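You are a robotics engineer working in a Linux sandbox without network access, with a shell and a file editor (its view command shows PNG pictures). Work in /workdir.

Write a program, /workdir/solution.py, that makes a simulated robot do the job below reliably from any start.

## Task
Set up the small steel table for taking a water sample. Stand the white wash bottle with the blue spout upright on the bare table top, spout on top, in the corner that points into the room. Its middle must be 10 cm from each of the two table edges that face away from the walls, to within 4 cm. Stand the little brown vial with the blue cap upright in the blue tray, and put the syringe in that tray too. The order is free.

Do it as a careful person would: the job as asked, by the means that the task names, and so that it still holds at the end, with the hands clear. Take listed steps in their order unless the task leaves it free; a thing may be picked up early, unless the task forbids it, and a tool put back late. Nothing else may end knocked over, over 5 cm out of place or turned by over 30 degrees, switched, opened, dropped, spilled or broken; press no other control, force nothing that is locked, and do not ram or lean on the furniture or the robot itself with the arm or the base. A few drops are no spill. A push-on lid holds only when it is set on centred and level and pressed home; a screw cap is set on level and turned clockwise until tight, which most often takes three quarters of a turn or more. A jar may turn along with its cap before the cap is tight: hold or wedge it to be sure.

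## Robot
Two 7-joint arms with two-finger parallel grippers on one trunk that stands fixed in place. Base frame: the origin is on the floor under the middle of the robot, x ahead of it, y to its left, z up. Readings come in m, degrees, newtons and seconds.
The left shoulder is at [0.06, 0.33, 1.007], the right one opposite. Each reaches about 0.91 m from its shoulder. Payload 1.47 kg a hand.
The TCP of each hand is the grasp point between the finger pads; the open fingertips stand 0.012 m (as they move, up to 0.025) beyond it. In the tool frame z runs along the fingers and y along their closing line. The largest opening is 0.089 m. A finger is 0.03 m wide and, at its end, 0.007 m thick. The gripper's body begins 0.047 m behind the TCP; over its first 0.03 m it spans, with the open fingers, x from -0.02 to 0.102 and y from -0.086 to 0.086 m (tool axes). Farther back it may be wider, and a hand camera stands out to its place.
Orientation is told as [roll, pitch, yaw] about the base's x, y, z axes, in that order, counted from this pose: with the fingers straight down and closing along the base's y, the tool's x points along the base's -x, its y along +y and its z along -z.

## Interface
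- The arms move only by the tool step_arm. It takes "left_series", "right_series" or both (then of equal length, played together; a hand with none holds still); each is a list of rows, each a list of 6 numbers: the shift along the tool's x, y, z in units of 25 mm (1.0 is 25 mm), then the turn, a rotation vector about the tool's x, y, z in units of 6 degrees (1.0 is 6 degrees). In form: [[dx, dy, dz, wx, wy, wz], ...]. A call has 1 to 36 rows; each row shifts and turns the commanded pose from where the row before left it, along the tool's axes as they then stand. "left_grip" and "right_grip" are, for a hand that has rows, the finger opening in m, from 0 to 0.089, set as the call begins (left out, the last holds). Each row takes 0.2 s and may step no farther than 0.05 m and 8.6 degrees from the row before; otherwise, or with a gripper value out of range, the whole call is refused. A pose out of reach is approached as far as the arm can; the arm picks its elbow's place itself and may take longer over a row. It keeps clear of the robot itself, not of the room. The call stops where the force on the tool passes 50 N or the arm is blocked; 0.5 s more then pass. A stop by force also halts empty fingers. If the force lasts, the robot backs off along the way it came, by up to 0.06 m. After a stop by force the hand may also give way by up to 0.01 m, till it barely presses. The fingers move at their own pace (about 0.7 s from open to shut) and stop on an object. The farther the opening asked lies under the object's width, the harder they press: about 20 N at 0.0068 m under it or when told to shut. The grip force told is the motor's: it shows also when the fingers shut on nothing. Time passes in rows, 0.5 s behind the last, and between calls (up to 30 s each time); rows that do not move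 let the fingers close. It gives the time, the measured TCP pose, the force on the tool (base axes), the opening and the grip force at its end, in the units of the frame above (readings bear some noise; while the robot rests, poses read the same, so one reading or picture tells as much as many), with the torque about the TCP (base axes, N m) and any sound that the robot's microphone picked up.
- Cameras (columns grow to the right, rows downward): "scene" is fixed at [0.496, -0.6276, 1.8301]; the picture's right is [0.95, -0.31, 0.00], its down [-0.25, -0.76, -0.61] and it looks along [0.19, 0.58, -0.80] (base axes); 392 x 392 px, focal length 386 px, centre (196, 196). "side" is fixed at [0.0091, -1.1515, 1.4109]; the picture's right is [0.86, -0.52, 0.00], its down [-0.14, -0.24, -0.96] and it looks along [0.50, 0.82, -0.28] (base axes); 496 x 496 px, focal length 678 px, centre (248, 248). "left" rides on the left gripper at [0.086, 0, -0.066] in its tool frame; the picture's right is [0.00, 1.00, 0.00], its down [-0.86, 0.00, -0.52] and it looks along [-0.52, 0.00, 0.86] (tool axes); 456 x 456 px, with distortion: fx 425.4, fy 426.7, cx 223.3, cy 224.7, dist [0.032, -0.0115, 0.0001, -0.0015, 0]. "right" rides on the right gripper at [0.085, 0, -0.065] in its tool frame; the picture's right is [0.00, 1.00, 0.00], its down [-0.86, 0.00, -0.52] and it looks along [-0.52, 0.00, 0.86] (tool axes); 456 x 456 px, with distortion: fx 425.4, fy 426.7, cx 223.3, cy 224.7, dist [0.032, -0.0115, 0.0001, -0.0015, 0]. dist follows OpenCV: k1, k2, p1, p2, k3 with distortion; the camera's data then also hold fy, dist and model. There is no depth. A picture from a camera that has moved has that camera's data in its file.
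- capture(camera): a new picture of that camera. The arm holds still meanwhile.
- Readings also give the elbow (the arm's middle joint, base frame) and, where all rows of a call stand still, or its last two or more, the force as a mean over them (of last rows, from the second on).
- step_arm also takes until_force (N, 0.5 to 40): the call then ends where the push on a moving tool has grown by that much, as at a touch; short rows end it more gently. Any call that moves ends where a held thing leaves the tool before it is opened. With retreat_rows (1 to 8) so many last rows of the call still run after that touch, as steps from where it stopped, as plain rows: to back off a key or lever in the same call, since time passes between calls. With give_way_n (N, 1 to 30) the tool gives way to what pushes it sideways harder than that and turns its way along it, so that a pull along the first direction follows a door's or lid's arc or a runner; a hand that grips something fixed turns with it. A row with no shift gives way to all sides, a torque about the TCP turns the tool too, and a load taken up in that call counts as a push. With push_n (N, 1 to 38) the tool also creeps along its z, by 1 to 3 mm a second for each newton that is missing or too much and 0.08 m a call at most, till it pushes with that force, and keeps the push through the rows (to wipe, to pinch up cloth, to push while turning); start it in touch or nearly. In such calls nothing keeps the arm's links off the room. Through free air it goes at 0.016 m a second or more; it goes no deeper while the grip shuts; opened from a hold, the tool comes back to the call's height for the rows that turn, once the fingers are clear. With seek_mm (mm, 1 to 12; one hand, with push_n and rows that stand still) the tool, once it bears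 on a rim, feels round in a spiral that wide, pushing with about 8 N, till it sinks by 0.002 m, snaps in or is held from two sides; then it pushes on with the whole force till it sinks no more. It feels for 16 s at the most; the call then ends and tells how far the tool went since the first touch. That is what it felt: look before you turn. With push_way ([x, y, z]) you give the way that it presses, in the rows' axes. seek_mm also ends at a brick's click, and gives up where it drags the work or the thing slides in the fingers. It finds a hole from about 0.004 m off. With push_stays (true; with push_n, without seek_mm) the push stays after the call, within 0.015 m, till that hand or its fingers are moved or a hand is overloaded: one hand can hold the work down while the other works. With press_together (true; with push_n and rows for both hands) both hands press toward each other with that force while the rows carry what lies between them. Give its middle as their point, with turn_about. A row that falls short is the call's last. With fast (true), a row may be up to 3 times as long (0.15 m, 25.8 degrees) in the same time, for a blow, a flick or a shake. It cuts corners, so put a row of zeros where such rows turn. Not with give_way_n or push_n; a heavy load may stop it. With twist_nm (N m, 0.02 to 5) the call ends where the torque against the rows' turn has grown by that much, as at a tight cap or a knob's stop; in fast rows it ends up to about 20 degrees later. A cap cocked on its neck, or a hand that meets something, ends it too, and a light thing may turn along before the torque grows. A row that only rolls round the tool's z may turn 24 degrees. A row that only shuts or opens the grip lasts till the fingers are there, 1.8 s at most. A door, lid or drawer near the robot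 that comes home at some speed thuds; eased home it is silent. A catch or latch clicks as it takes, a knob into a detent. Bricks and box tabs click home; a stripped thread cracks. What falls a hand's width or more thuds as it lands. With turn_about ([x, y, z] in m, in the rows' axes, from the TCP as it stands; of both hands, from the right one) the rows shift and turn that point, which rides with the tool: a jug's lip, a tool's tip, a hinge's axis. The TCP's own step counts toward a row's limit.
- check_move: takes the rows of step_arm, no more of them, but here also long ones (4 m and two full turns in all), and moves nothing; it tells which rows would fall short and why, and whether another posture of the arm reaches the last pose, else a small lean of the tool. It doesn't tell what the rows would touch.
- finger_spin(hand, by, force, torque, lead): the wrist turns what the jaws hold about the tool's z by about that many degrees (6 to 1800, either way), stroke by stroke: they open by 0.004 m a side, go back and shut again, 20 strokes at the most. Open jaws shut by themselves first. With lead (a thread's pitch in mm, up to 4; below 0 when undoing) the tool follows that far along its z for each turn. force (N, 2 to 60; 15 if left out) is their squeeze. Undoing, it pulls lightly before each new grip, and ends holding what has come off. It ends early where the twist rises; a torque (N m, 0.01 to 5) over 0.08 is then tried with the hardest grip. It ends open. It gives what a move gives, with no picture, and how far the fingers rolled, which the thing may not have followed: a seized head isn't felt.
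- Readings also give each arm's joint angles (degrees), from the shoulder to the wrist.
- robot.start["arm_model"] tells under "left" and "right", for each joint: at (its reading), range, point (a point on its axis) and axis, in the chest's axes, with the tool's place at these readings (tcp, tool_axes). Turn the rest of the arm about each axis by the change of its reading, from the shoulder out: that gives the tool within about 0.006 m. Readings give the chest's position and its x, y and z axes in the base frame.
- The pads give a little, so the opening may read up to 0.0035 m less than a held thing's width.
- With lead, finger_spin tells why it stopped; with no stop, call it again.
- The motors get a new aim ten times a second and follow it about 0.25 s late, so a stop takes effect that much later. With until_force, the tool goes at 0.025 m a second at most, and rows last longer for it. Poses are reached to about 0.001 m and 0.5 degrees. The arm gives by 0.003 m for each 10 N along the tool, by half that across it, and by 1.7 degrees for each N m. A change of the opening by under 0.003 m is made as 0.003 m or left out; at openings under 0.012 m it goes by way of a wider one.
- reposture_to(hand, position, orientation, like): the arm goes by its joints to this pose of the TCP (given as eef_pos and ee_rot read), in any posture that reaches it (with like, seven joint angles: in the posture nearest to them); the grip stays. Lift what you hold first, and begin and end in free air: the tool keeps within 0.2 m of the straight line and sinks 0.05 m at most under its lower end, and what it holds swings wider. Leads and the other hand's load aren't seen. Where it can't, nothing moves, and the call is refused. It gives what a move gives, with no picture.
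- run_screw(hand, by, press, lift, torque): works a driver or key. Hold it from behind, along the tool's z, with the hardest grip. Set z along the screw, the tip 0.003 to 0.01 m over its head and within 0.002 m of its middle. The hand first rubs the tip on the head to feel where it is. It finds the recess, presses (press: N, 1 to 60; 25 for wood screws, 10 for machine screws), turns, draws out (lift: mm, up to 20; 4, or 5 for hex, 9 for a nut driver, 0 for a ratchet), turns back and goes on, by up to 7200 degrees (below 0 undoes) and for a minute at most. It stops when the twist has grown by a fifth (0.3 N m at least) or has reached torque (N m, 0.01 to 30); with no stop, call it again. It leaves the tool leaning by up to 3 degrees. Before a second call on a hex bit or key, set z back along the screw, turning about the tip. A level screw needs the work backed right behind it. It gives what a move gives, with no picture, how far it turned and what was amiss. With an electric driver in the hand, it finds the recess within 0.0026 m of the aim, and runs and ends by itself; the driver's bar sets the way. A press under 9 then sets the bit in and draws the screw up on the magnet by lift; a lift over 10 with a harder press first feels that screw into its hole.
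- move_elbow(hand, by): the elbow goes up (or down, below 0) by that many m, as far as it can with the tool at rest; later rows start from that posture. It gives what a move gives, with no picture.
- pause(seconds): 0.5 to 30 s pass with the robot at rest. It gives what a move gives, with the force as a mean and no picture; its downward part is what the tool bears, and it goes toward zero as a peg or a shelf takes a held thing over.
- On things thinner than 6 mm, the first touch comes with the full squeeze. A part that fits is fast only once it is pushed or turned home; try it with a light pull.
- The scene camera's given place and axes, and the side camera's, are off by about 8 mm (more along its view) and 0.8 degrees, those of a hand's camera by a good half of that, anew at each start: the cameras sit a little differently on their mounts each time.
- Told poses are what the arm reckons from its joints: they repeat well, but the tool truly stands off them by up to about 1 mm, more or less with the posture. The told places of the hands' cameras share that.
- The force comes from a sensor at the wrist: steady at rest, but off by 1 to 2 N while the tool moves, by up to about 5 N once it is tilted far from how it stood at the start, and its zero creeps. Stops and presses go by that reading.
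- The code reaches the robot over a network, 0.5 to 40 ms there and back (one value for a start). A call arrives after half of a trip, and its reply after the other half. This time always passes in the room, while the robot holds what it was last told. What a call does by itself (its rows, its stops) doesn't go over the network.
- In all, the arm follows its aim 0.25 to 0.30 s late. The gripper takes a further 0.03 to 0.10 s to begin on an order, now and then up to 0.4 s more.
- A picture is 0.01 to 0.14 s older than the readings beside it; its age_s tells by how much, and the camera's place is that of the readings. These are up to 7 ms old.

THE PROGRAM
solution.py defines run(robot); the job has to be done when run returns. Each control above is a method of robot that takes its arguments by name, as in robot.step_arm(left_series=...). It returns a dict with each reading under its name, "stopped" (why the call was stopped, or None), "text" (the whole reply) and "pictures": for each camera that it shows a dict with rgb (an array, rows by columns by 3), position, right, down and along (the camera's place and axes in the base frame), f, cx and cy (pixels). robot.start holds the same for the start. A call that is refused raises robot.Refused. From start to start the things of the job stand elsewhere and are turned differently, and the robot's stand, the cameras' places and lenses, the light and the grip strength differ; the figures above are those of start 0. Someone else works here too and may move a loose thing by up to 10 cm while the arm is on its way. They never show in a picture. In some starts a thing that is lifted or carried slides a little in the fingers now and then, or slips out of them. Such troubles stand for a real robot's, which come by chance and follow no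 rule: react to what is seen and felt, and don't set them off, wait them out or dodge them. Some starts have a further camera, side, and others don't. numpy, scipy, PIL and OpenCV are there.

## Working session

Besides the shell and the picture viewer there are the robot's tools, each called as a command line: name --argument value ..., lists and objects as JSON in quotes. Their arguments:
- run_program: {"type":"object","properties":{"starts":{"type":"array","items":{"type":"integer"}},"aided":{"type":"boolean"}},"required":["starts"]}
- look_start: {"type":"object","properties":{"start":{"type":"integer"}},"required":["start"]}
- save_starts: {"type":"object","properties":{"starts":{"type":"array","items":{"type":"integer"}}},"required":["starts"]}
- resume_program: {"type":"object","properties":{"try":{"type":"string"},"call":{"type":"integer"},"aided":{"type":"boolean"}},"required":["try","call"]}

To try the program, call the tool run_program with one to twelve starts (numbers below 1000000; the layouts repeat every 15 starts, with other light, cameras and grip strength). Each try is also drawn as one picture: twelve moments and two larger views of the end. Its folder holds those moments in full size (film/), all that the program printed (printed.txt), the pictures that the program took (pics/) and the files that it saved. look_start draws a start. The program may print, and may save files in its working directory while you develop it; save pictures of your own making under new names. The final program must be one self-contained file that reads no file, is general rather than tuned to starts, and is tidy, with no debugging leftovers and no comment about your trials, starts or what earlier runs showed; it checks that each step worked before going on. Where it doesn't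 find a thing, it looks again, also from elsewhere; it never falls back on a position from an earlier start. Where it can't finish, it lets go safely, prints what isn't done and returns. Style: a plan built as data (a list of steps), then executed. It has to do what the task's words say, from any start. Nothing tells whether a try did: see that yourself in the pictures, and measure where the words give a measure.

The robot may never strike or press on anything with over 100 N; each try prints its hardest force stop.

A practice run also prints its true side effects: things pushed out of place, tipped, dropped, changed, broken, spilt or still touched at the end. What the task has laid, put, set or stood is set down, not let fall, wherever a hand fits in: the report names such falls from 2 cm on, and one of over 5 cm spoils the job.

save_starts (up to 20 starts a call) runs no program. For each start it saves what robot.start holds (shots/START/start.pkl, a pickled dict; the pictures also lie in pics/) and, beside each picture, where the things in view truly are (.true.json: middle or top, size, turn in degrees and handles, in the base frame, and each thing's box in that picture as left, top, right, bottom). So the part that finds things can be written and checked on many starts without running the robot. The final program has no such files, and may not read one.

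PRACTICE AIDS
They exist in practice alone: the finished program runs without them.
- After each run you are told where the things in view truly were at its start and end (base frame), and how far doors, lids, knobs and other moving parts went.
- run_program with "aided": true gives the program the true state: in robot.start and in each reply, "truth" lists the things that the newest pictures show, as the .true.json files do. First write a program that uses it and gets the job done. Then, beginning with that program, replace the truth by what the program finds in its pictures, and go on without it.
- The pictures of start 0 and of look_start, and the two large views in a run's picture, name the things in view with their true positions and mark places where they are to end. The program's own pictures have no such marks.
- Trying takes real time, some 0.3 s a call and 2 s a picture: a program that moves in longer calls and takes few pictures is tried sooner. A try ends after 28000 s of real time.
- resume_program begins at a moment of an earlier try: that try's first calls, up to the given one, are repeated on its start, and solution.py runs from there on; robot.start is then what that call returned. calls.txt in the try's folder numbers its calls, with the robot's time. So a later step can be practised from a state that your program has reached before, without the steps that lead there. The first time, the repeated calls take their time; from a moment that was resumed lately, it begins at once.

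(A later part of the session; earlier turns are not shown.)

```bash
cd /workdir && cat dev/logtail.py && cat dev/build.sh && wc -l src/*.py
```

```text
# ---- dev logging
import pickle as _pk, traceback as _tb, time as _tm, sys as _sys
_out=open('debug.txt','w')
def _log(*a): print(*a,file=_out,flush=True)
_NAMES={'wash bottle':'bottle','sample vial':'vial','filter syringe':'syringe','blue parts tray':'tray','safety glasses':'glasses'}
class _Spy:
    def __init__(s,r): s.r=r; s.start=r.start; s.Refused=r.Refused; s.log=[('start',None,r.start)]; s.n=0; s.state=r.start; s.last={}
    def __getattr__(s,name):
        def f(**kw):
            s.n+=1
            out=getattr(s.r,name)(**kw)
            if name=='capture':
                out=dict(out); out['state']={k:v for k,v in s.state.items() if k not in('pictures','truth','text','arm_model')}; out['call']=s.n
                s.log.append((name,kw,out)); _log(f'    #{s.n} capture',kw['camera'])
                for t in out.get('truth',[]):
                    n=_NAMES.get(t['name']); key=(np.round(t.get('centre',t.get('top')),3).tolist(),t['yaw'],t.get('tilt'))
                    if n and s.last.get(n)!=key: _log('         truth',n,*key); s.last[n]=key
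            else:
                s.state=out
                h=kw.get('hand') or ('left' if 'left_series' in kw else 'right')
                s.log.append((name,{k:v for k,v in kw.items()},{k:v for k,v in out.items() if k not in ('pictures',)}))
                if name=='step_arm' and (h+'_grip' in kw or 'until_force' in kw) or out['stopped']:
                    _log(f"    #{s.n} t{out['time']} {h} {({k:v for k,v in kw.items() if 'series' not in k and k not in ('like','position','orientation')})} z {out[h+'_eef_pos'][2]} w {out[h+'_gripper_width']} g {out[h+'_finger_force']} F {out[h+'_wrist_force']} {(out['stopped'] or '')[:90]} {out.get('sound','')}")
            return out
        return f
def _wrap(cls,name,before=None,after=None):
    old=getattr(cls,name)
    def new(self,*a,**k):
        if before: before(self,*a,**k)
        try: r=old(self,*a,**k)
        except (Setback,NoWay) as e: _log('  !!',name,e); raise
        if after: after(self,r,*a,**k)
        return r
    setattr(cls,name,new)
def _found(self,r,name,views,*a):
    p=self.world.things.get(name)
    _log(f'      find {name} {len(views)}v {r:.2f}',*(() if p is None else (middle(name,p).round(3),'up' if is_upright(p) else 'lying',round(heading(p[:3,0 if is_upright(p) else 2])))))
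def _moving(self,t):
    h=t.hold; g=self.world.things[h.name]@h.grasp
    _log(f'TRANSFER {h.name} {h.hand} cost {t.cost:.1f} tilt {np.degrees(np.arccos(-g[2,2])):.0f} op {h.opening:.3f} el {h.elbow} to',middle(h.name,t.goal).round(3))
    print(h.name[0]+h.hand[0],end=' ')
_wrap(Sight,'find',None,_found); _wrap(Worker,'move_thing',_moving); _wrap(Worker,'survey',lambda s:_log('SURVEY'))
_wrap(Sight,'calibrate',None,lambda s,r,v:_log('  table',place(s.world.table).round(4),heading(s.world.table[:3,0]).round(2),len(v),'views',*[(place(m)*1000).round(1) for m in s.mounts.values()]))
_wrap(Worker,'feel_down',None,lambda s,r,*a:_log(f'   touch {r*1000:.1f} mm'))
_wrap(Worker,'rest')
_run=run
def run(robot):
    spy=_Spy(robot); t=_tm.time()
    try: _run(spy)
    except Exception: _tb.print_exc(file=_sys.stdout)
    finally: _pk.dump(spy.log,open('log.pkl','wb'))
    print('real',round(_tm.time()-t))
#!/bin/bash
cd /workdir
case $1 in
aided) cat src/a_head.py src/b_models.py src/c_arm.py src/e_plan.py src/f_body.py src/g_work.py src/h_worker.py dev/aided_sight.py dev/logtail.py > solution.py;;
dev) cat src/*.py dev/logtail.py > solution.py;;
final) cat src/*.py > solution.py;;
esac
python3 -m py_compile solution.py
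  176 src/a_head.py
  136 src/b_models.py
  149 src/c_arm.py
  230 src/d_sight.py
  174 src/d_table.py
  353 src/e_plan.py
   93 src/f_body.py
   84 src/g_work.py
  225 src/h_worker.py
 1620 total
```

```bash
cd /workdir && cat src/a_head.py src/b_models.py src/c_arm.py
```

```text
"""Set up the steel table for a water sample.

The wash bottle goes to the table's free corner, the vial and the syringe into the blue tray.
Things are found by fitting their shapes to camera pictures. Every move is rehearsed on a model of
the arms and the room before it is made, and checked by sight and feel afterwards.
Lengths are in m and angles in degrees; a pose is a 4 x 4 matrix in the base frame.
"""
from collections import namedtuple
from contextlib import suppress
from dataclasses import dataclass
from functools import cached_property
from itertools import chain, islice, product

import cv2
import numpy as np
from scipy.optimize import least_squares
from scipy.spatial.distance import cdist
from scipy.spatial.transform import Rotation

X, Y, Z = np.eye(3)
HANDS = ("left", "right")


class Setback(Exception):
    """A step went otherwise than planned; it can be planned anew and tried again."""


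class NoWay(Exception):
    """No safe way was found as things stand."""


# ------------------------------------------------------------------------------------------------
# Geometry
# ------------------------------------------------------------------------------------------------

def shift(offset):
    offset = np.asarray(offset, float)
    pose = np.tile(np.eye(4), offset.shape[:-1] + (1, 1))
    pose[..., :3, 3] = offset
    return pose


def turn(axis, degrees):
    angle = np.radians(np.asarray(degrees, float))[..., None, None]
    cross = np.cross(np.eye(3), axis)
    pose = np.tile(np.eye(4), angle.shape[:-2] + (1, 1))
    pose[..., :3, :3] += np.sin(angle) * cross + (1 - np.cos(angle)) * (cross @ cross)
    return pose


def apply(pose, points):
    """Points (k, 3) under one pose or many: (..., k, 3)."""
    return np.asarray(points) @ np.swapaxes(pose[..., :3, :3], -1, -2) + pose[..., None, :3, 3]


def place(pose):
    return pose[..., :3, 3]


def length(vector):
    return np.linalg.norm(vector, axis=-1)


def heading(vector):
    return np.degrees(np.arctan2(vector[..., 1], vector[..., 0]))


def grid(*axes):
    return np.array(list(product(*axes)), float)


def span(low, high, step):
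    """Evenly spaced values from low to high, no more than a step apart."""
    return np.linspace(low, high, int(np.ceil(max(high - low, 0) / step - 1e-6)) + 1)


def turn_between(start, end):
    """The rotation vector from one pose to another, in the first one's axes."""
    return Rotation.from_matrix(start[:3, :3].T @ end[:3, :3]).as_rotvec(degrees=True)


def blend(start, end, part):
    """The pose, or poses, so far along the straight way from start to end."""
    part = np.asarray(part, float)[..., None]
    pose = shift(place(start) + part * (place(end) - place(start)))
    rotation = Rotation.from_rotvec(part * turn_between(start, end), degrees=True)
    pose[..., :3, :3] = start[:3, :3] @ rotation.as_matrix()
    return pose


def line(start, end):
    """The poses of a straight move, without its start."""
    count = max(length(place(end) - place(start)) / 0.015, length(turn_between(start, end)) / 5, 1)
    return blend(start, end, np.linspace(0, 1, int(np.ceil(count)) + 1)[1:])


@dataclass
class Solid:
    """A box, or a cylinder along its z, that is to be given a margin of room."""
    pose: np.ndarray
    half: np.ndarray
    cylinder: bool = False
    colour: str = None
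    margin: float = 0.0

    def at(self, pose, margin):
        return Solid(pose @ self.pose, self.half, self.cylinder, self.colour, margin)

    def distance(self, points):
        local = np.abs((points - place(self.pose)) @ self.pose[:3, :3])
        if self.cylinder:
            out = [np.hypot(local[..., 0], local[..., 1]) - self.half[0], local[..., 2] - self.half[2]]
        else:
            out = [local[..., i] - self.half[i] for i in range(3)]
        outside = np.sqrt(sum(np.maximum(side, 0) ** 2 for side in out))
        return outside + np.minimum(np.maximum.reduce(out), 0) - self.margin

    def hit(self, origins, rays):
        """How many times its own length each ray goes before it meets the solid; endless if it misses."""
        start, way = (origins - place(self.pose)) @ self.pose[:3, :3], rays @ self.pose[:3, :3] + 1e-12
        centre, reach = -start / way, np.abs(self.half / way)
        enter, leave = centre[..., 2] - reach[..., 2], centre[..., 2] + reach[..., 2]
        if self.cylinder:
            speed = np.hypot(way[..., 0], way[..., 1])
            nearest = -(start[..., 0] * way[..., 0] + start[..., 1] * way[..., 1]) / speed ** 2
            inside = self.half[0] ** 2 - ((start[..., 0] * way[..., 1] - start[..., 1] * way[..., 0]) / speed) ** 2
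            sides = [(nearest, np.sign(inside) * np.sqrt(np.abs(inside)) / speed)]
        else:
            sides = [(centre[..., i], reach[..., i]) for i in (0, 1)]
        for mean, half in sides:
            enter, leave = np.maximum(enter, mean - half), np.minimum(leave, mean + half)
        return np.where((enter < leave) & (leave > 0), enter, np.inf)


def box(low, high, colour=None):
    low, high = np.array(low, float), np.array(high, float)
    return Solid(shift((low + high) / 2), (high - low) / 2, False, colour)


def rod(start, end, radius, colour=None):
    start, end = np.array(start, float), np.array(end, float)
    way = end - start
    pose = shift((start + end) / 2) @ turn(Z, heading(way)) @ turn(Y, np.degrees(np.arccos(way[2] / length(way))))
    return Solid(pose, np.array([radius, radius, length(way) / 2]), True, colour)


def drum(bottom, top, radius, colour=None):
    return rod(bottom * Z, top * Z, radius, colour)


def tube(corners, radius, colour=None):
    return [rod(start, end, radius, colour) for start, end in zip(corners, corners[1:])]


def balls_in(low, high, radius):
    """Balls (x, y, z, radius) that fill a box."""
    return grid(*(span(a + radius, b - radius, 1.8 * radius) for a, b in zip(low, high)), [radius])


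def balls_along(start, end, radius):
    start, end = np.array(start, float), np.array(end, float)
    parts = span(0, 1, 1.2 * radius / max(length(end - start), 1e-6))[:, None]
    return np.c_[start + parts * (end - start), np.full(len(parts), radius)]


def clearance(centres, radii, solids):
    """The least room between balls (..., k, 3) and solids: (...). Far solids are passed over."""
    room = np.full(centres.shape[:-2], 0.2)
    if centres.size:
        low, high = centres.reshape(-1, 3).min(0), centres.reshape(-1, 3).max(0)
        for solid in solids:
            if solid.distance((low + high) / 2) < length(high - low) / 2 + np.max(radii) + 0.05:
                room = np.minimum(room, (solid.distance(centres) - radii).min(-1))
    return room


# ------------------------------------------------------------------------------------------------
# The shapes of the furniture and the things
# ------------------------------------------------------------------------------------------------

# The table's frame lies in the middle of its top: x along the long side towards one wall, y towards
# the other. So the corner that points into the room is the one at -x, -y.
TABLE_HEIGHT = 0.85
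TABLE_HALF = np.array([0.35, 0.28, 0.0])
TABLE_TOP = box((-0.35, -0.28, -0.04), (0.35, 0.28, 0.0))
POSTS = grid((-0.35, 0.35), (-0.28, 0.28), [0.0])
HOLES = grid(np.linspace(-0.265, 0.265, 18), np.linspace(-0.21, 0.21, 15), [0.0])
HOLE_RADIUS, HOLE_PITCH = 0.01, 0.0306
ROOM = [box((-2.0, 0.37, -1.0), (1.0, 1.0, 2.0)),           # back wall
        box((0.51, -2.0, -1.0), (1.0, 1.0, 2.0)),           # side wall
        box((-2.0, 0.075, -0.02), (-0.485, 0.4, 0.56)),     # water polisher
        box((-2.0, 0.035, 0.03), (-0.54, 0.1, 0.37)),       # its controls and handle
        box((-2.0, 0.2, -1.0), (-0.485, 0.4, 2.0))]         # its pipes
MAST = rod((-0.07, 0, 0.7), (-0.07, 0, 2.0), 0.04)          # the robot's own, in the base frame
AIRSPACE = box((-0.35, -0.28, 0.0), (0.35, 0.28, 0.24))     # where anything on the table may be
BOTTLE_SPOT = np.array([0.10, 0.10, 0.0]) - TABLE_HALF

TRAY_HALF = np.array([0.15, 0.10, 0.0])
TRAY_FLOOR = 0.004
TRAY_HEIGHT = 0.07

# A grip: where along a thing's axis it is taken, and its width there.
Grip = namedtuple("Grip", "along width")


@dataclass
class Shape:
    """A thing's parts in its own frame, whose z runs along the thing from its foot."""
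    parts: list
    size: float = 0.0              # along z
    girth: float = 0.0             # the height of its axis when it lies
    standing_grips: tuple = ()
    lying_grips: tuple = ()

    @cached_property
    def balls(self):
        """Small balls just under the thing's surface."""
        centres = []
        for part in self.parts:
            inner = np.maximum(part.half - 0.004, 0)
            if part.cylinder:
                around, along = grid(np.arange(0, 360, 45), span(-part.half[2], part.half[2], 0.012)).T
                points = turn(Z, around)[:, :3, 0] * inner + along[:, None] * Z
            else:
                points = grid(*(span(-half, half, 0.015) for half in inner))
            centres.append(apply(part.pose, points))
        return np.insert(np.unique(np.concatenate(centres).round(4), axis=0), 3, 0.004, axis=1)


GLASSES_SIDE = np.array([(0.0, 0.077, 0.043), (0.038, 0.0715, 0.043), (0.064, 0.056, 0.043), (0.074, 0.033, 0.043),
                         (0.067, -0.037, 0.041), (0.06, -0.073, 0.003)])
GLASSES_FRAME = np.r_[GLASSES_SIDE[:0:-1] * [-1, 1, 1], GLASSES_SIDE]
SPOUT = [(0, 0, 0.168), (0, 0, 0.215), (0.007, 0, 0.2235), (0.041, 0, 0.2225)]

SHAPES = {
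    "tray": Shape([box((-0.15, -0.1, 0), (-0.143, 0.1, 0.07)), box((0.143, -0.1, 0), (0.15, 0.1, 0.07)),
                   box((-0.15, -0.1, 0), (0.15, -0.093, 0.07)), box((-0.15, 0.093, 0), (0.15, 0.1, 0.07))]),
    "bottle": Shape([drum(0.148, 0.169, 0.023, "blue"), *tube(SPOUT, 0.0037, "blue"), drum(0.0, 0.124, 0.0357, "white"),
                     drum(0.124, 0.138, 0.032), drum(0.138, 0.148, 0.022)],
                    0.23, 0.036, (Grip(0.166, 0.046), Grip(0.171, 0.046)), (Grip(0.08, 0.072),)),
    "glasses": Shape([*tube(GLASSES_FRAME[5::-1], 0.0028, "black"), *tube(GLASSES_FRAME[5:], 0.0028, "black"),
                      *tube(GLASSES_FRAME[2:-2] * [1, 1, 0.5], 0.006)]),
    "syringe": Shape([drum(0.0005, 0.0075, 0.0113, "blue"), drum(0.012, 0.092, 0.0075, "white"),
                      box((-0.0105, -0.016, 0.092), (0.0105, 0.016, 0.095), "white"), drum(0.095, 0.118, 0.0037, "white"),
                      box((-0.0085, -0.0085, 0.118), (0.0085, 0.0085, 0.12), "white")],
                     0.12, 0.011, (), (Grip(0.056, 0.016), Grip(0.04, 0.016), Grip(0.07, 0.016))),
    "vial": Shape([drum(0.046, 0.058, 0.0139, "blue"), drum(0.001, 0.046, 0.0123, "brown")],
                  0.06, 0.013, (Grip(0.045, 0.027),), (Grip(0.042, 0.027),)),
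}


def standing(spot, yaw):
    return shift(spot) @ turn(Z, yaw)


def lying(name, spot, yaw):
    """The pose of a thing that lies with its middle over a spot and its axis at a heading."""
    shape = SHAPES[name]
    return standing(spot, yaw) @ shift(shape.girth * Z) @ turn(Y, 90) @ shift(-shape.size / 2 * Z)


def is_upright(pose):
    return pose[2, 2] > 0.9


def middle(name, pose):
    return apply(pose, [SHAPES[name].size / 2 * Z])[..., 0, :]


def ends(name, pose):
    return apply(pose, [0 * Z, SHAPES[name].size * Z])


def room_around(name, poses, solids):
    balls = SHAPES[name].balls
    return clearance(apply(poses, balls[:, :3]), balls[:, 3], solids)


class World:
    """Where the table and the things on it were last seen."""

    def __init__(self):
        self.table = None
        self.things = {}

    def in_tray(self, points, inset=0.0):
        if "tray" not in self.things:
            return np.zeros(len(points), bool)
        local = apply(np.linalg.inv(self.things["tray"]), points)
        return (np.abs(local[..., :2]) < TRAY_HALF[:2] - inset).all(-1)

    def ground(self, points):
        """The height of the surface under points."""
        return TABLE_HEIGHT + TRAY_FLOOR * self.in_tray(points)

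    def surfaces(self):
        solids = [TABLE_TOP.at(self.table, 0.001)]
        if "tray" in self.things:
            solids.append(box(-TRAY_HALF, TRAY_HALF + TRAY_FLOOR * Z).at(self.things["tray"], 0.001))
        return solids

    def fixtures(self):
        posts = [rod(post - 0.8 * Z, post + 0.025 * Z, 0.023).at(self.table, 0.005) for post in POSTS]
        return posts + [solid.at(self.table, 0.012) for solid in ROOM] + [MAST]

    def solids_of(self, name, margin=0.005):
        return [part.at(self.things[name], margin) for part in SHAPES[name].parts]

    def obstacles(self, without=None):
        return self.fixtures() + [s for name in self.things if name != without for s in self.solids_of(name)]


# ------------------------------------------------------------------------------------------------
# The arms
# ------------------------------------------------------------------------------------------------

WIDE_OPEN = 0.089
FINGERS_DOWN = np.diag([1.0, -1.0, -1.0, 1.0])      # with the hand's camera on the +x side
CAMERA_PLACE = np.array([0.0855, 0.0, -0.0655])
CAMERA_WAY = np.array([-0.5165, 0.0, 0.8563])
FINGERTIPS_SEEN = np.array([0.0, 0.03, 0.113])       # the point between them, in the camera's axes
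# The edges by which a fingertip shows in that camera, from the middle of the tip's inner edge.
FINGERTIP_EDGES = np.array([((-0.0148, 0, -0.016), (-0.0148, 0, -0.003)), ((-0.012, 0, -0.001), (0.012, 0, -0.001)),
                            ((0.015, 0.0025, -0.0013), (0.015, 0.0072, -0.0013)),
                            ((0.015, 0.0076, -0.003), (0.015, 0.0076, -0.017))])
WRIST_BACK, WRIST_OFFSET, WRIST_REACH = 0.247, 0.076, 0.642


def tool_turn(bearing, tilt):
    """Fingers down, then tilted to point towards a bearing, the camera on their upper side."""
    return turn(Z, bearing) @ turn(Y, -np.asarray(tilt)) @ FINGERS_DOWN


def fingertip(opening):
    """How far the fingertips stand beyond the TCP; they swing forward as they shut."""
    return np.sqrt(0.055 ** 2 - (opening / 2 - 0.009) ** 2) - 0.030


def finger_balls(opening):
    inner, tip = opening / 2, fingertip(opening)
    knuckle = (0, inner + 0.012, tip - 0.045)
    bend = (0, min(inner + 0.039, 0.076), tip - 0.078)
    finger = np.concatenate([balls_in((-0.015, inner, tip - 0.02), (0.015, inner + 0.007, tip), 0.0035),
                             balls_in((-0.015, inner, tip - 0.045), (0.015, inner + 0.014, tip - 0.011), 0.007),
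                             balls_along(knuckle, bend, 0.011), balls_along(bend, (0, 0.045, -0.08), 0.011)])
    return np.concatenate([finger, finger * [1, -1, 1, 1]])


HAND_BALLS = np.concatenate([
    balls_in((-0.021, -0.052, -0.08), (0.038, 0.052, -0.046), 0.012),       # body
    balls_in((-0.038, -0.052, -0.15), (0.038, 0.052, -0.075), 0.024),
    balls_along((0, 0, -0.16), (0, 0, -0.27), 0.046),                       # wrist
    balls_in((-0.06, -0.022, -0.123), (-0.03, 0.022, -0.077), 0.012),       # block on the back
    balls_along((0.04, 0, -0.122), (0.08, 0, -0.095), 0.01),                # camera and its stalk
    [(0.092, 0, -0.082, 0.026)]])


def hand_balls(opening):
    return np.concatenate([finger_balls(opening), HAND_BALLS])


class Arm:
    """One arm's kinematics. Joint angles come in rows: (n, 7)."""

    def __init__(self, name, start):
        model = start["arm_model"][name]
        chest = shift(start["chest position"])
        chest[:3, :3] = np.transpose(start["chest axes"])
        self.name = name
        self.at = np.array(model["at"])
        self.low, self.high = np.transpose(model["range"])
        self.axes = np.array(model["axis"]) @ chest[:3, :3].T
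        self.axes /= length(self.axes)[:, None]
        self.points = apply(chest, model["point"])
        self.tool = chest @ shift(model["tcp"])
        self.tool[:3, :3] = Rotation.from_matrix(chest[:3, :3] @ np.transpose(model["tool_axes"])).as_matrix()
        self.shoulder = self.points[1]

    def frames(self, joints):
        """The tool's poses, and the joints' axes and points."""
        moved = np.eye(4)
        axes, points = np.empty((2, len(joints), 7, 3))
        for i, (axis, point) in enumerate(zip(self.axes, self.points)):
            swing = turn(axis, joints[:, i] - self.at[i])
            swing[:, :3, 3] = point - swing[:, :3, :3] @ point
            moved = moved @ swing
            axes[:, i] = moved[:, :3, :3] @ axis
            points[:, i] = moved[:, :3, :3] @ point + place(moved)
        return moved @ self.tool, axes, points

    def approach(self, joints, targets, freedom=1.0, damping=1e-5):
        """One least-squares step towards the targets, and how far off they were."""
        tool, axes, points = self.frames(joints)
        jacobian = np.concatenate([np.cross(axes, place(tool)[:, None] - points), axes], -1) * np.c_[freedom]
        twist = Rotation.from_matrix(targets[:, :3, :3] @ np.swapaxes(tool[:, :3, :3], 1, 2)).as_rotvec()
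        error = np.c_[place(targets) - place(tool), twist]
        gram = np.swapaxes(jacobian, 1, 2) @ jacobian + damping * np.eye(6)
        change = np.degrees(jacobian @ np.linalg.solve(gram, error[..., None]))[..., 0] * freedom
        change /= np.maximum(np.abs(change).max(1, keepdims=True) / 25, 1)
        return joints + change, length(error * [1, 1, 1, 0.2, 0.2, 0.2])

    def stretch(self, poses):
        """How far the wrist is from the shoulder."""
        way = poses[..., :3, 2]
        back = place(poses) - WRIST_BACK * way - self.shoulder
        along = (back * way).sum(-1)
        return np.hypot(along, length(back - along[..., None] * way) - WRIST_OFFSET)

    def in_range(self, joints):
        return ((joints > self.low + 3) & (joints < self.high - 3)).all(-1)

    def solve(self, poses, elbow=0.0):
        """Postures for poses with the elbow up, or swung aside by an angle, and which of them are good."""
        bearing = heading(place(poses) - WRIST_BACK * poses[:, :3, 2] - self.shoulder)
        local = turn(Z, -bearing) @ poses
        tilt = np.degrees(np.arctan2(local[:, 0, 2], -local[:, 2, 2]))
        joints = np.tile([0.0, 0.0, elbow, 90.0, 0.0, 0.0, 0.0], (len(poses), 1))
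        joints[:, 0] = bearing * np.sign(self.axes[0, 2]) - elbow
        joints[:, 5] = 90 - tilt
        tool, axes, _ = self.frames(joints)
        rest = np.swapaxes(tool, 1, 2)[:, :3, :3] @ poses[:, :3, :3]
        joints[:, 6] = heading(rest[:, :, 0]) * np.sign((axes[:, 6] * tool[:, :3, 2]).sum(-1))
        for _ in range(16):
            joints, error = self.approach(joints, poses, np.array([1, 1, 0.2, 1, 0.6, 1, 1]), 1e-4)
        return joints, (error < 0.001) & self.in_range(joints)

    def follow(self, joints, path):
        """The postures that the arm takes along a path, or None if it can't follow it smoothly."""
        if self.stretch(path).max() > WRIST_REACH:
            return None
        postures = [np.array(joints, float)[None]]
        for pose in path[:, None]:
            joints = postures[-1]
            for _ in range(3):
                joints, error = self.approach(joints, pose)
            if error[0] > 0.002 or np.abs(joints - postures[-1]).max() > 11 or not self.in_range(joints)[0]:
                return None
            postures.append(joints)
        return np.concatenate(postures[1:])

    def link_balls(self, joints):
        """Balls that enclose the links from the shoulder to the wrist: centres (n, k, 3) and radii."""
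        _, axes, points = self.frames(joints)
        shoulder, upper, elbow, wrist = (points[:, i] for i in (1, 2, 3, 5))
        forearm = axes[:, 4] * np.sign(((wrist - elbow) * axes[:, 4]).sum(-1, keepdims=True))
        balls = [(shoulder + part * (upper - shoulder), 0.07) for part in (0, 0.25, 0.5, 0.75, 1)]
        balls += [(wrist - back * forearm, 0.056) for back in span(0.15, 0.33, 0.045)]
        for side in (-1, 1):
            balls += [(shoulder + side * 0.05 * axes[:, 1], 0.065), (elbow + side * 0.05 * axes[:, 3], 0.06)]
            balls += [(wrist + side * 0.042 * axes[:, 5] - back * forearm, 0.052) for back in (0, 0.05, 0.1)]
        return np.stack([centre for centre, _ in balls], 1), np.array([radius for _, radius in balls])

    def awkwardness(self, joints):
        """A cost for postures near the joints' ends, full stretch or a wrist that may flip."""
        near_end = np.clip(1 - np.minimum(joints - self.low, self.high - joints) / 25, 0, 1).max(-1)
        stretched = np.clip((self.stretch(self.frames(joints)[0]) - 0.6) / 0.04, 0, None) ** 2
        straight = np.clip(1 - np.abs(joints[:, 5]) / 25, 0, 1)
        sideways = np.abs(joints[:, 4]) / 60 * (1 + straight)
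        return near_end + 0.7 * stretched + straight ** 2 + sideways ** 2 + (joints[:, 6] / 180) ** 2
```

```bash
cd /workdir && cat src/d_sight.py src/d_table.py
```

```text
# ------------------------------------------------------------------------------------------------
# Seeing
# ------------------------------------------------------------------------------------------------

COLOURS = ("blue", "white", "brown", "black", "tray")
SET_OFF = np.array([0.3, 0.0, 0.0, 0.7, 0.8])       # how much it tells against an edge if the colour goes on beyond it
SHARP, SOFT = 0, 1

# Points on edges, each with its piece of the edge as a vector, a point just inside and one just outside the shape,
# its colour, and the pose that it belongs to.
Outline = namedtuple("Outline", "points tangents inner outer colour owner")


def ramp(values, low, high):
    return np.clip((values - low) / (high - low), 0, 1)


def blur(image, width):
    return cv2.GaussianBlur(image, (0, 0), width)


def edge_directions(image, scale, faint=0.022):
    """The way that edges run, as cosine and sine of the doubled angle: so a jumble cancels out."""
    smooth = blur(image, 0.8 * scale)
    across, down = (cv2.Sobel(smooth, cv2.CV_32F, *way, scale=scale / 8) for way in ((1, 0), (0, 1)))
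    xx, xy, yy = (across ** 2).sum(-1), (across * down).sum(-1), (down ** 2).sum(-1)
    return np.dstack([yy - xx, -2 * xy]) / (xx + yy + faint ** 2)[..., None]


def edges_of(part):
    """The edges of a box, or of a cylinder taken as a prism: the vectors of an outline and both faces' normals."""
    count = 4 if not part.cylinder else 16 if part.half[0] > 0.005 else 8
    normals = turn(Z, np.arange(count) * 360 / count)[:, :3, 0]
    ring = turn(Z, (np.arange(count) + 0.5) * 360 / count)[:, :3, 0] * part.half * (1 if part.cylinder else 2 ** 0.5)
    up, step = part.half[2] * Z, max(part.half.max() / 8, 0.004)
    rows = []
    for i in range(count):
        for start, end, face in ((ring[i] - up, ring[i] + up, normals[(i + 1) % count]),
                                 (ring[i - 1] + up, ring[i] + up, Z), (ring[i - 1] - up, ring[i] - up, -Z)):
            pieces = int(np.ceil(length(end - start) / step))
            for point in start + (np.arange(pieces)[:, None] + 0.5) / pieces * (end - start):
                inward = point * np.minimum(0.45, 0.008 / part.half)
                rows.append((point, (end - start) / pieces, point - inward, point + 1.5 * inward, normals[i], face))
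    return np.array(rows) @ part.pose[:3, :3].T + np.outer([1, 0, 1, 1, 0, 0], place(part.pose))


class Look:
    """How a shape shows in pictures. Its first part is the mark by which it is first looked for."""

    def __init__(self, parts, step, turn_step, whole_turn=360, has_nose=False):
        self.parts, self.step, self.has_nose = parts, step, has_nose
        self.turns = np.arange(0, whole_turn, turn_step)
        self.colours = np.array([COLOURS.index(part.colour) if part.colour else -1 for part in parts])
        edges = {i: edges_of(part) for i, part in enumerate(parts) if part.colour}
        self.edges = np.concatenate(list(edges.values()))
        self.part = np.concatenate([np.full(len(rows), i) for i, rows in edges.items()])

    def outline(self, eyes):
        """The outlines as seen from eyes (n, 3) in the shape's frame, without what its own parts hide."""
        points, faces = self.edges[:, 0], self.edges[:, 4:]
        fronts = np.einsum("ni,kfi->nkf", eyes, faces) > (points[:, None] * faces).sum(-1)
        owner, index = np.nonzero(fronts[..., 0] != fronts[..., 1])
        for i, part in enumerate(self.parts):
            alike = self.colours[self.part[index]] == self.colours[i]
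            met = part.hit(eyes[owner], self.edges[index, np.where(alike, 0, 2)] - eyes[owner])
            shows = (self.part[index] == i) | (met > np.where(alike, 9, 1))
            owner, index = owner[shows], index[shows]
        return Outline(*np.swapaxes(self.edges[index, :4], 0, 1), self.colours[self.part[index]], owner)

    def probes(self):
        """A few points inside the coloured parts, and their colours."""
        chosen = np.linspace(0, len(self.edges) - 1, 16).astype(int)
        return self.edges[chosen, 2], self.colours[self.part[chosen]]


# With the steps in place and in turn by which each is searched for.
LOOKS = {"tray": Look([box((-0.15, -0.099, 0.002), (0.15, 0.099, 0.067), "tray")], 0.008, 4, whole_turn=180),
         "bottle": Look(SHAPES["bottle"].parts, 0.005, 4, has_nose=True),
         "glasses": Look(SHAPES["glasses"].parts[:10], 0.003, 3),
         "syringe": Look(SHAPES["syringe"].parts, 0.004, 4),
         "vial": Look(SHAPES["vial"].parts, 0.004, 8)}


class View:
    """A picture as maps of colours and edge directions, with the pose of the camera that took it."""

    def __init__(self, picture):
        self.focal = np.array([picture["f"], picture.get("fy", picture["f"])])
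        self.centre = np.array([picture["cx"], picture["cy"]])
        self.size = picture["rgb"].shape[1::-1]
        self.pose = shift(picture["position"])
        self.pose[:3, :3] = Rotation.from_matrix(np.c_[picture["right"], picture["down"], picture["along"]]).as_matrix()
        lens = np.r_[np.c_[np.diag(self.focal), self.centre], [Z]]
        straight = cv2.initUndistortRectifyMap(lens, np.array(picture.get("dist", np.zeros(5)), float), None, lens,
                                               self.size, cv2.CV_32FC1)
        rgb = cv2.remap(picture["rgb"].astype(np.float32), *straight, cv2.INTER_LINEAR, None, cv2.BORDER_REPLICATE)
        self.rgb = rgb = blur(rgb, 0.6) / rgb.max(-1).mean()
        level = rgb.max(-1)
        blue = ramp((rgb[..., 2] - rgb[..., 0]) / (rgb[..., 2] + rgb[..., 0] + 0.15), 0.12, 0.3)
        black = (1 - blue) * ramp(level, 0.8, 0.55)
        label = 0.7 * (1 - blue) * ramp(level, 0.5, 1.1)
        self.colours = np.stack([blue * ramp(level, 0.1, 0.7), (1 - blue) * ramp(level, 0.75, 1.15),
                                 np.maximum(black, label), black, blue])
        self.depth = np.full(level.shape, 9, np.float32)        # of whatever is known to stand in the way
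        self.known_directions = {}

    def directions(self, scale):
        """The picture's edge directions at a scale, sharp and soft."""
        if scale not in self.known_directions:
            sharp = edge_directions(self.rgb, scale)
            self.known_directions[scale] = sharp, 1.4 * blur(sharp, 2.5 * scale)
        return self.known_directions[scale]

    def to_camera(self, points):
        return (points - place(self.pose)) @ self.pose[:3, :3]

    def pixels(self, points):
        """Where points, given in the camera's axes, show."""
        return points[..., :2] / np.maximum(points[..., 2:], 1e-3) * self.focal + self.centre

    def locate(self, points):
        """The rows and columns of points in the camera's axes, and whether they can be seen."""
        pixels = self.pixels(points) + 0.5
        column, row = (np.clip(pixels[..., i], 1, self.size[i] - 2).astype(int) for i in (0, 1))
        within = (np.abs(pixels[..., 0] - column) < 1) & (np.abs(pixels[..., 1] - row) < 1) & (points[..., 2] > 0.03)
        return row, column, within & (points[..., 2] < self.depth[row, column] + 0.004)

    def evidence(self, outline, poses, focus):
        """For each pose and colour, the length of outline in view, and how much of it the picture bears out."""
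        poses = np.linalg.inv(self.pose) @ poses
        vectors = np.stack(outline[:4], 1) @ np.swapaxes(poses[outline.owner, :3, :3], 1, 2)
        points, inner, outer = (vectors[:, i] + place(poses)[outline.owner] for i in (0, 2, 3))
        across, down = (self.pixels(points + vectors[:, 1] / 2) - self.pixels(points - vectors[:, 1] / 2)).T
        squared = across ** 2 + down ** 2 + 1e-9
        row, column, seen = self.locate(points)
        scale = 4 - int(np.searchsorted([0.125, 0.2, 0.36], np.median(points[seen, 2]) if seen.any() else 1))
        cosine, sine = self.directions(scale)[focus][row, column].T
        agreement = (cosine * (across ** 2 - down ** 2) + sine * 2 * across * down) / squared
        inside, outside = (self.colours[(outline.colour, *self.locate(where)[:2])] for where in (inner, outer))
        weights = np.sqrt(squared) * seen / scale
        borne = weights * inside * (1 - SET_OFF[outline.colour] * outside) * (0.2 + 0.8 * agreement)
        slots = outline.owner * len(COLOURS) + outline.colour
        return np.stack([np.bincount(slots, values, len(poses) * len(COLOURS)).reshape(len(poses), -1)
                         for values in (weights, borne)])


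def likeness(evidence):
    """From 0 to 1, how well every colour of a shape is borne out; what is barely seen stays doubtful."""
    seen, borne = evidence
    shares = np.clip((borne + 0.2 * 15) / (seen + 15), 0.02, 2)
    weights = np.sqrt(seen) + 1e-6
    return np.exp((weights * np.log(shares)).sum(-1) / weights.sum(-1))


def evidence_for(name, poses, views, focus=SHARP):
    inverse = np.linalg.inv(poses)
    return sum((view.evidence(LOOKS[name].outline(apply(inverse, [place(view.pose)])[:, 0]), poses, focus)
                for view in views), np.zeros((2, len(poses), len(COLOURS))))


def glance(views, points, colours):
    """How well points (..., 3) show the colours that they should have, in the views that see them."""
    total, count = 0.0, 0.01
    for view in views:
        row, column, seen = view.locate(view.to_camera(points))
        total, count = total + seen * view.colours[colours, row, column], count + seen
    return total / count


def showing(views, name, pose):
    """The views in which some of a thing at this pose can be seen."""
    return [view for view in views if view.locate(view.to_camera(apply(pose, LOOKS[name].edges[::3, 0])))[2].any()]


def spun(name, pose, views):
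    """The pose turned about its own axis till most of its outline is borne out; as it is, if in doubt."""
    poses = pose @ turn(Z, np.arange(0, 360, 6))
    seen, borne = evidence_for(name, poses, views, SOFT).sum(-1)
    return poses[np.argmax(borne - 0.3 * seen + 2.0 * (np.arange(len(poses)) == 0))]


def refine(name, pose, views):
    """The best fit near a pose on level ground, and its likeness."""
    look, views = LOOKS[name], showing(views, name, pose)
    points = look.edges[:, 0]
    reach = np.ptp(apply(pose, points)[:, :2], axis=0).max() / 2
    pivot = 0 * Z if is_upright(pose) else points.mean(0)
    moves = grid((0, -1, 1), (0, -1, 1), (0, -1, 1) if reach > 0.02 else [0])
    for size, focus in ((0.002, SOFT), (0.001, SHARP), (0.0005, SHARP)):
        if look.has_nose and size > 0.0005:
            pose = spun(name, pose, views)
        for _ in range(8):
            centre = apply(pose, [pivot])[0]
            poses = shift(centre + size * moves * [1, 1, 0]) @ turn(Z, np.degrees(size / reach) * moves[:, 2])
            poses = poses @ shift(-centre) @ pose
            fits = likeness(evidence_for(name, poses, views, focus))
            pose = poses[np.argmax(fits)]
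            if np.argmax(fits) == 0:
                break
    return pose, fits.max()


def search(name, views, spots, fits_in):
    """The best fit of a thing, standing or lying, with its mark over one of the spots; and its likeness."""
    look, shape = LOOKS[name], SHAPES[name]
    stances = [(np.eye(4), [0] if shape.standing_grips else look.turns)]
    if shape.lying_grips:
        stances = stances[:bool(shape.standing_grips)] + [(lying(name, 0 * Z, 0), look.turns)]
    points, colours = look.probes()
    found = []
    for stance, turns in stances:
        mark = place(stance @ look.parts[0].pose)
        marked = spots[glance(views, spots + mark * Z, look.colours[0]) > 0.5]
        turned = turn(Z, turns) @ shift(-mark * [1, 1, 0]) @ stance
        if not len(marked):
            continue
        rough = np.array([glance(views, marked[:, None] + apply(pose, points), colours).mean(1) for pose in turned])
        best = np.argsort(-rough, axis=None)[:2500 if len(turns) > 1 else None]
        poses = shift(marked[best % len(marked)]) @ turned[best // len(marked)]
        fits = np.concatenate([likeness(evidence_for(name, some, views, SOFT))
                               for some in np.array_split(poses, len(poses) // 500 + 1)])
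        ends = apply(poses, points[[0, -1]])
        for _ in range(3):
            i = np.argmax(fits)
            if fits[i] > 0.25:
                found.append(refine(name, poses[i], views))
                fits[length(ends - ends[i]).max(1) < 0.015] = 0
    return max((fit for fit in found if fits_in(fit[0])), key=lambda fit: fit[1], default=(None, 0.0))


class HandView(View):
    """A view from a hand's camera, which has the hand's own fingers in the way."""

    def __init__(self, picture, hand, tool, opening):
        super().__init__(picture)
        self.hand, self.tool, self.opening, self.told = hand, tool, opening, self.pose

    def hide(self, solids):
        """Notes what the fingers and these solids hide."""
        pixels = np.dstack(np.meshgrid(*(np.arange(1.5, side, 4) for side in self.size)))
        rays = np.insert((pixels - self.centre) / self.focal, 2, 1, -1) @ self.pose[:3, :3].T
        depth = np.minimum.reduce([np.full(rays.shape[:2], 9.0)] + [s.hit(place(self.pose), rays) for s in solids])
        self.depth = cv2.resize(depth.astype(np.float32), self.size, interpolation=cv2.INTER_NEAREST)
        balls = finger_balls(self.opening)
        for centre, radius in zip(self.to_camera(apply(self.tool, balls[:, :3])), balls[:, 3]):
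            if centre[2] > max(1.5 * radius, length(centre[:2]) / 2):
                cv2.circle(self.depth, self.pixels(centre).round().astype(int).tolist(),
                           int(1.15 * self.focal[0] * radius / centre[2] + 3), 0.0, -1)


def holes_in(view, cell=0.002):
    """The middles of the round holes that a view shows at the height of the table top."""
    corner = np.array([0.0, -1.1, TABLE_HEIGHT])
    plane = corner + cell * np.insert(np.dstack(np.meshgrid(np.arange(1.4 / cell), np.arange(2.2 / cell))), 2, 0, -1)
    pixels = view.pixels(view.to_camera(plane)).astype(np.float32)
    directions = edge_directions(cv2.remap(view.rgb, pixels, None, cv2.INTER_LINEAR), 1, 0.015)
    offsets = np.arange(-8, 9) + 1j * np.arange(-8, 9)[:, None]
    ring = np.exp(-(np.abs(offsets) - HOLE_RADIUS / cell) ** 2)
    ring = -ring / ring.sum() * np.exp(2j * np.angle(offsets))
    roundness = cv2.filter2D(directions[..., 0], -1, ring.real) + cv2.filter2D(directions[..., 1], -1, ring.imag)
    highest = cv2.dilate(roundness, cv2.getStructuringElement(cv2.MORPH_ELLIPSE, (25, 25)))
    peaks = np.nonzero((roundness > 0.55) & (roundness == highest))
    down, across = np.gradient(roundness)
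    bend = np.minimum(cv2.Laplacian(roundness, -1)[peaks] / 2, -1e-3)
    return plane[peaks] - cell * np.c_[across[peaks] / bend, down[peaks] / bend, 0 * bend]


def table_around(sightings):
    """The table's pose from the holes that several views show, measured from the rows nearest to the robot."""
    ways, holes = [], []
    for points in sightings:
        first, second = np.nonzero(np.abs(cdist(points, points) - HOLE_PITCH) < 0.003)
        ways += list(heading(points[second] - points[first]))
        holes += list(points[np.bincount(first, minlength=len(points)) >= 2])
    if len(holes) < 20:
        return None
    yaw = np.angle(np.exp(4j * np.radians(ways)).sum(), deg=True) / 4
    yaw += 90 * np.floor((heading(np.mean(holes, 0)) - yaw) / 90)
    low, high = np.sort(apply(turn(Z, -yaw), holes), 0)[[1, -2]]
    return turn(Z, yaw) @ shift(np.maximum(low + HOLES.max(0), (low + high) / 2))


def mount_by_fingers(views):
    """The shift and roll that a hand's camera has on its mount, from where it sees the black fingertips."""
    view = views[-1]
    bright = ramp(np.max([view.rgb.max(-1) for view in views], 0), 0.3, 0.8)
    one = np.linspace(*FINGERTIP_EDGES.swapaxes(0, 1), 8) + [0, view.opening / 2, fingertip(view.opening)]
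    points = apply(np.linalg.inv(view.told) @ view.tool, np.stack([one, one * [1, -1, 1]]))
    along = np.gradient(view.pixels(points), axis=1)
    outward = (along[..., ::-1] * np.reshape([1, -1, -1, 1], (2, 1, 1, 2)) / length(along)[..., None]).reshape(-1, 2)
    coarse, fine = grid(span(-9, 9, 1), span(-9, 9, 1), span(-12, 12, 2), [0]), grid(*[span(-2, 2, 1)] * 4)
    mount = np.eye(4)
    for width, moves in ((8, 0.002 * coarse), (4, 0.001 * fine), (2, 0.0005 * fine), (2, 0.0002 * fine)):
        mounts = mount @ shift(moves[:, :3]) @ turn(Z, 500 * moves[:, 3])
        pixels = view.pixels(apply(np.linalg.inv(mounts), points.reshape(-1, 3)))
        outer, inner = (cv2.remap(blur(bright, width / 2), np.float32(pixels + side * width * outward), None,
                                  cv2.INTER_LINEAR, None, cv2.BORDER_REPLICATE) for side in (1, -1))
        mount = mounts[np.argmax((outer - inner).sum(1))]
    return mount


def settle(table, views, sightings):
    """The table's pose, and each camera's tilt about its fingertips, that bring the holes onto their grid."""
    def unpack(values):
        tilts = {}
        for hand, tilt in zip(HANDS, values[3:].reshape(2, 3)):
            tilts[hand] = shift(FINGERTIPS_SEEN) @ turn(X, tilt[0]) @ turn(Y, tilt[1]) @ turn(Z, tilt[2])
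            tilts[hand] = tilts[hand] @ shift(-FINGERTIPS_SEEN)
        return table @ shift(0.01 * values[:3] * [1, 1, 0]) @ turn(Z, values[2]), tilts

    def misfit(values):
        pose, tilts = unpack(values)
        errors = [0.5 * values[3:] / np.tile([0.5, 0.5, 0.15], 2)]
        for view, points in zip(views, sightings):
            camera = np.linalg.inv(pose) @ view.pose @ tilts[view.hand]
            rays = view.to_camera(points) @ camera[:3, :3].T
            holes = place(camera) - rays * place(camera)[2] / rays[:, 2:]
            errors.append((holes - HOLES[cdist(holes, HOLES).argmin(1)])[:, :2].ravel() / 0.002)
        return np.concatenate(errors)

    rough = least_squares(misfit, np.zeros(9), loss="cauchy", f_scale=4.0)
    return unpack(least_squares(misfit, rough.x, loss="cauchy", f_scale=0.5).x)


SURE, PLAUSIBLE, GONE = 0.55, 0.38, 0.22        # likenesses
IN_PLAIN_VIEW = 45                              # length of outline


class Sight:
    """Keeps the world up to date from pictures."""

    def __init__(self, body, world):
        self.body, self.world = body, world
        self.mounts = {hand: np.eye(4) for hand in HANDS}

    def view(self, hand):
        view = HandView(self.body.picture(hand), hand, self.body.tool(hand), self.body.opening(hand))
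        view.pose = view.told @ self.mounts[hand]
        return view

    def find_table(self, views):
        self.world.table = table_around([holes_in(view) for view in views])
        return self.world.table is not None

    def calibrate(self, views):
        """Finds how the hands' cameras sit on their mounts, and with that the table's true place."""
        for hand in HANDS:
            own = [view for view in views if view.hand == hand]
            self.mounts[hand] = mount_by_fingers(own or [self.view(hand)])
        for view in views:
            view.pose = view.told @ self.mounts[view.hand]
        sightings = [holes_in(view) for view in views]
        table = table_around(sightings)
        if table is None:
            raise NoWay("the table top wasn't seen from above")
        self.world.table, tilts = settle(table, views, sightings)
        for hand in HANDS:
            self.mounts[hand] = self.mounts[hand] @ tilts[hand]
        for view in views:
            view.pose = view.told @ self.mounts[view.hand]

    def screen(self, name, views):
        """Notes in the views what the other things hide, and gives their solids."""
        others = [other for other in self.world.things if other not in (name, "glasses")]
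        solids = [solid for other in others for solid in self.world.solids_of(other, 0.0)]
        for view in views:
            view.hide(solids)
        return solids

    def find(self, name, views, within=np.inf):
        """Looks for a thing where it was, then around that place. Notes the best fit and gives its likeness."""
        world, step = self.world, LOOKS[name].step
        others, last = self.screen(name, views), world.things.get(name)
        pose, fit = (None, 0.0) if last is None else refine(name, last, views)
        if fit < SURE or length(place(pose) - place(last)) > 0.008:
            spots = apply(world.table, grid(*(span(-half, half, step) for half in TABLE_HALF)))
            if last is not None:
                spots = spots[length(spots - place(last)) < within]
            if name != "tray":
                spots[:, 2] = world.ground(spots)
            pose, fit = max((pose, fit + 0.03), search(name, views, spots, lambda at: room_around(name, at, others) > -0.008),
                            key=lambda found: found[1])
        if fit >= PLAUSIBLE:
            world.things[name] = pose
        return fit

    def shows(self, name, view):
        self.screen(name, [view])
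        return evidence_for(name, self.world.things[name][None], [view])[0].sum() > IN_PLAIN_VIEW

    def check_others(self, name, view):
        """Makes sure that the other things in plain view are still where they were."""
        for other, pose in self.world.things.items():
            if other != name and self.shows(other, view) and refine(other, pose, [view])[1] < GONE:
                raise Setback(f"the {other} isn't where it was")

    def check(self, name, view, leeway):
        """Makes sure that a thing is where it should be, if the view shows that place, and notes just where."""
        if self.shows(name, view):
            before = ends(name, self.world.things[name])
            if self.find(name, [view], 0.2) < PLAUSIBLE or length(ends(name, self.world.things[name]) - before).max() > leeway:
                raise Setback(f"the {name} isn't where it should be")
```

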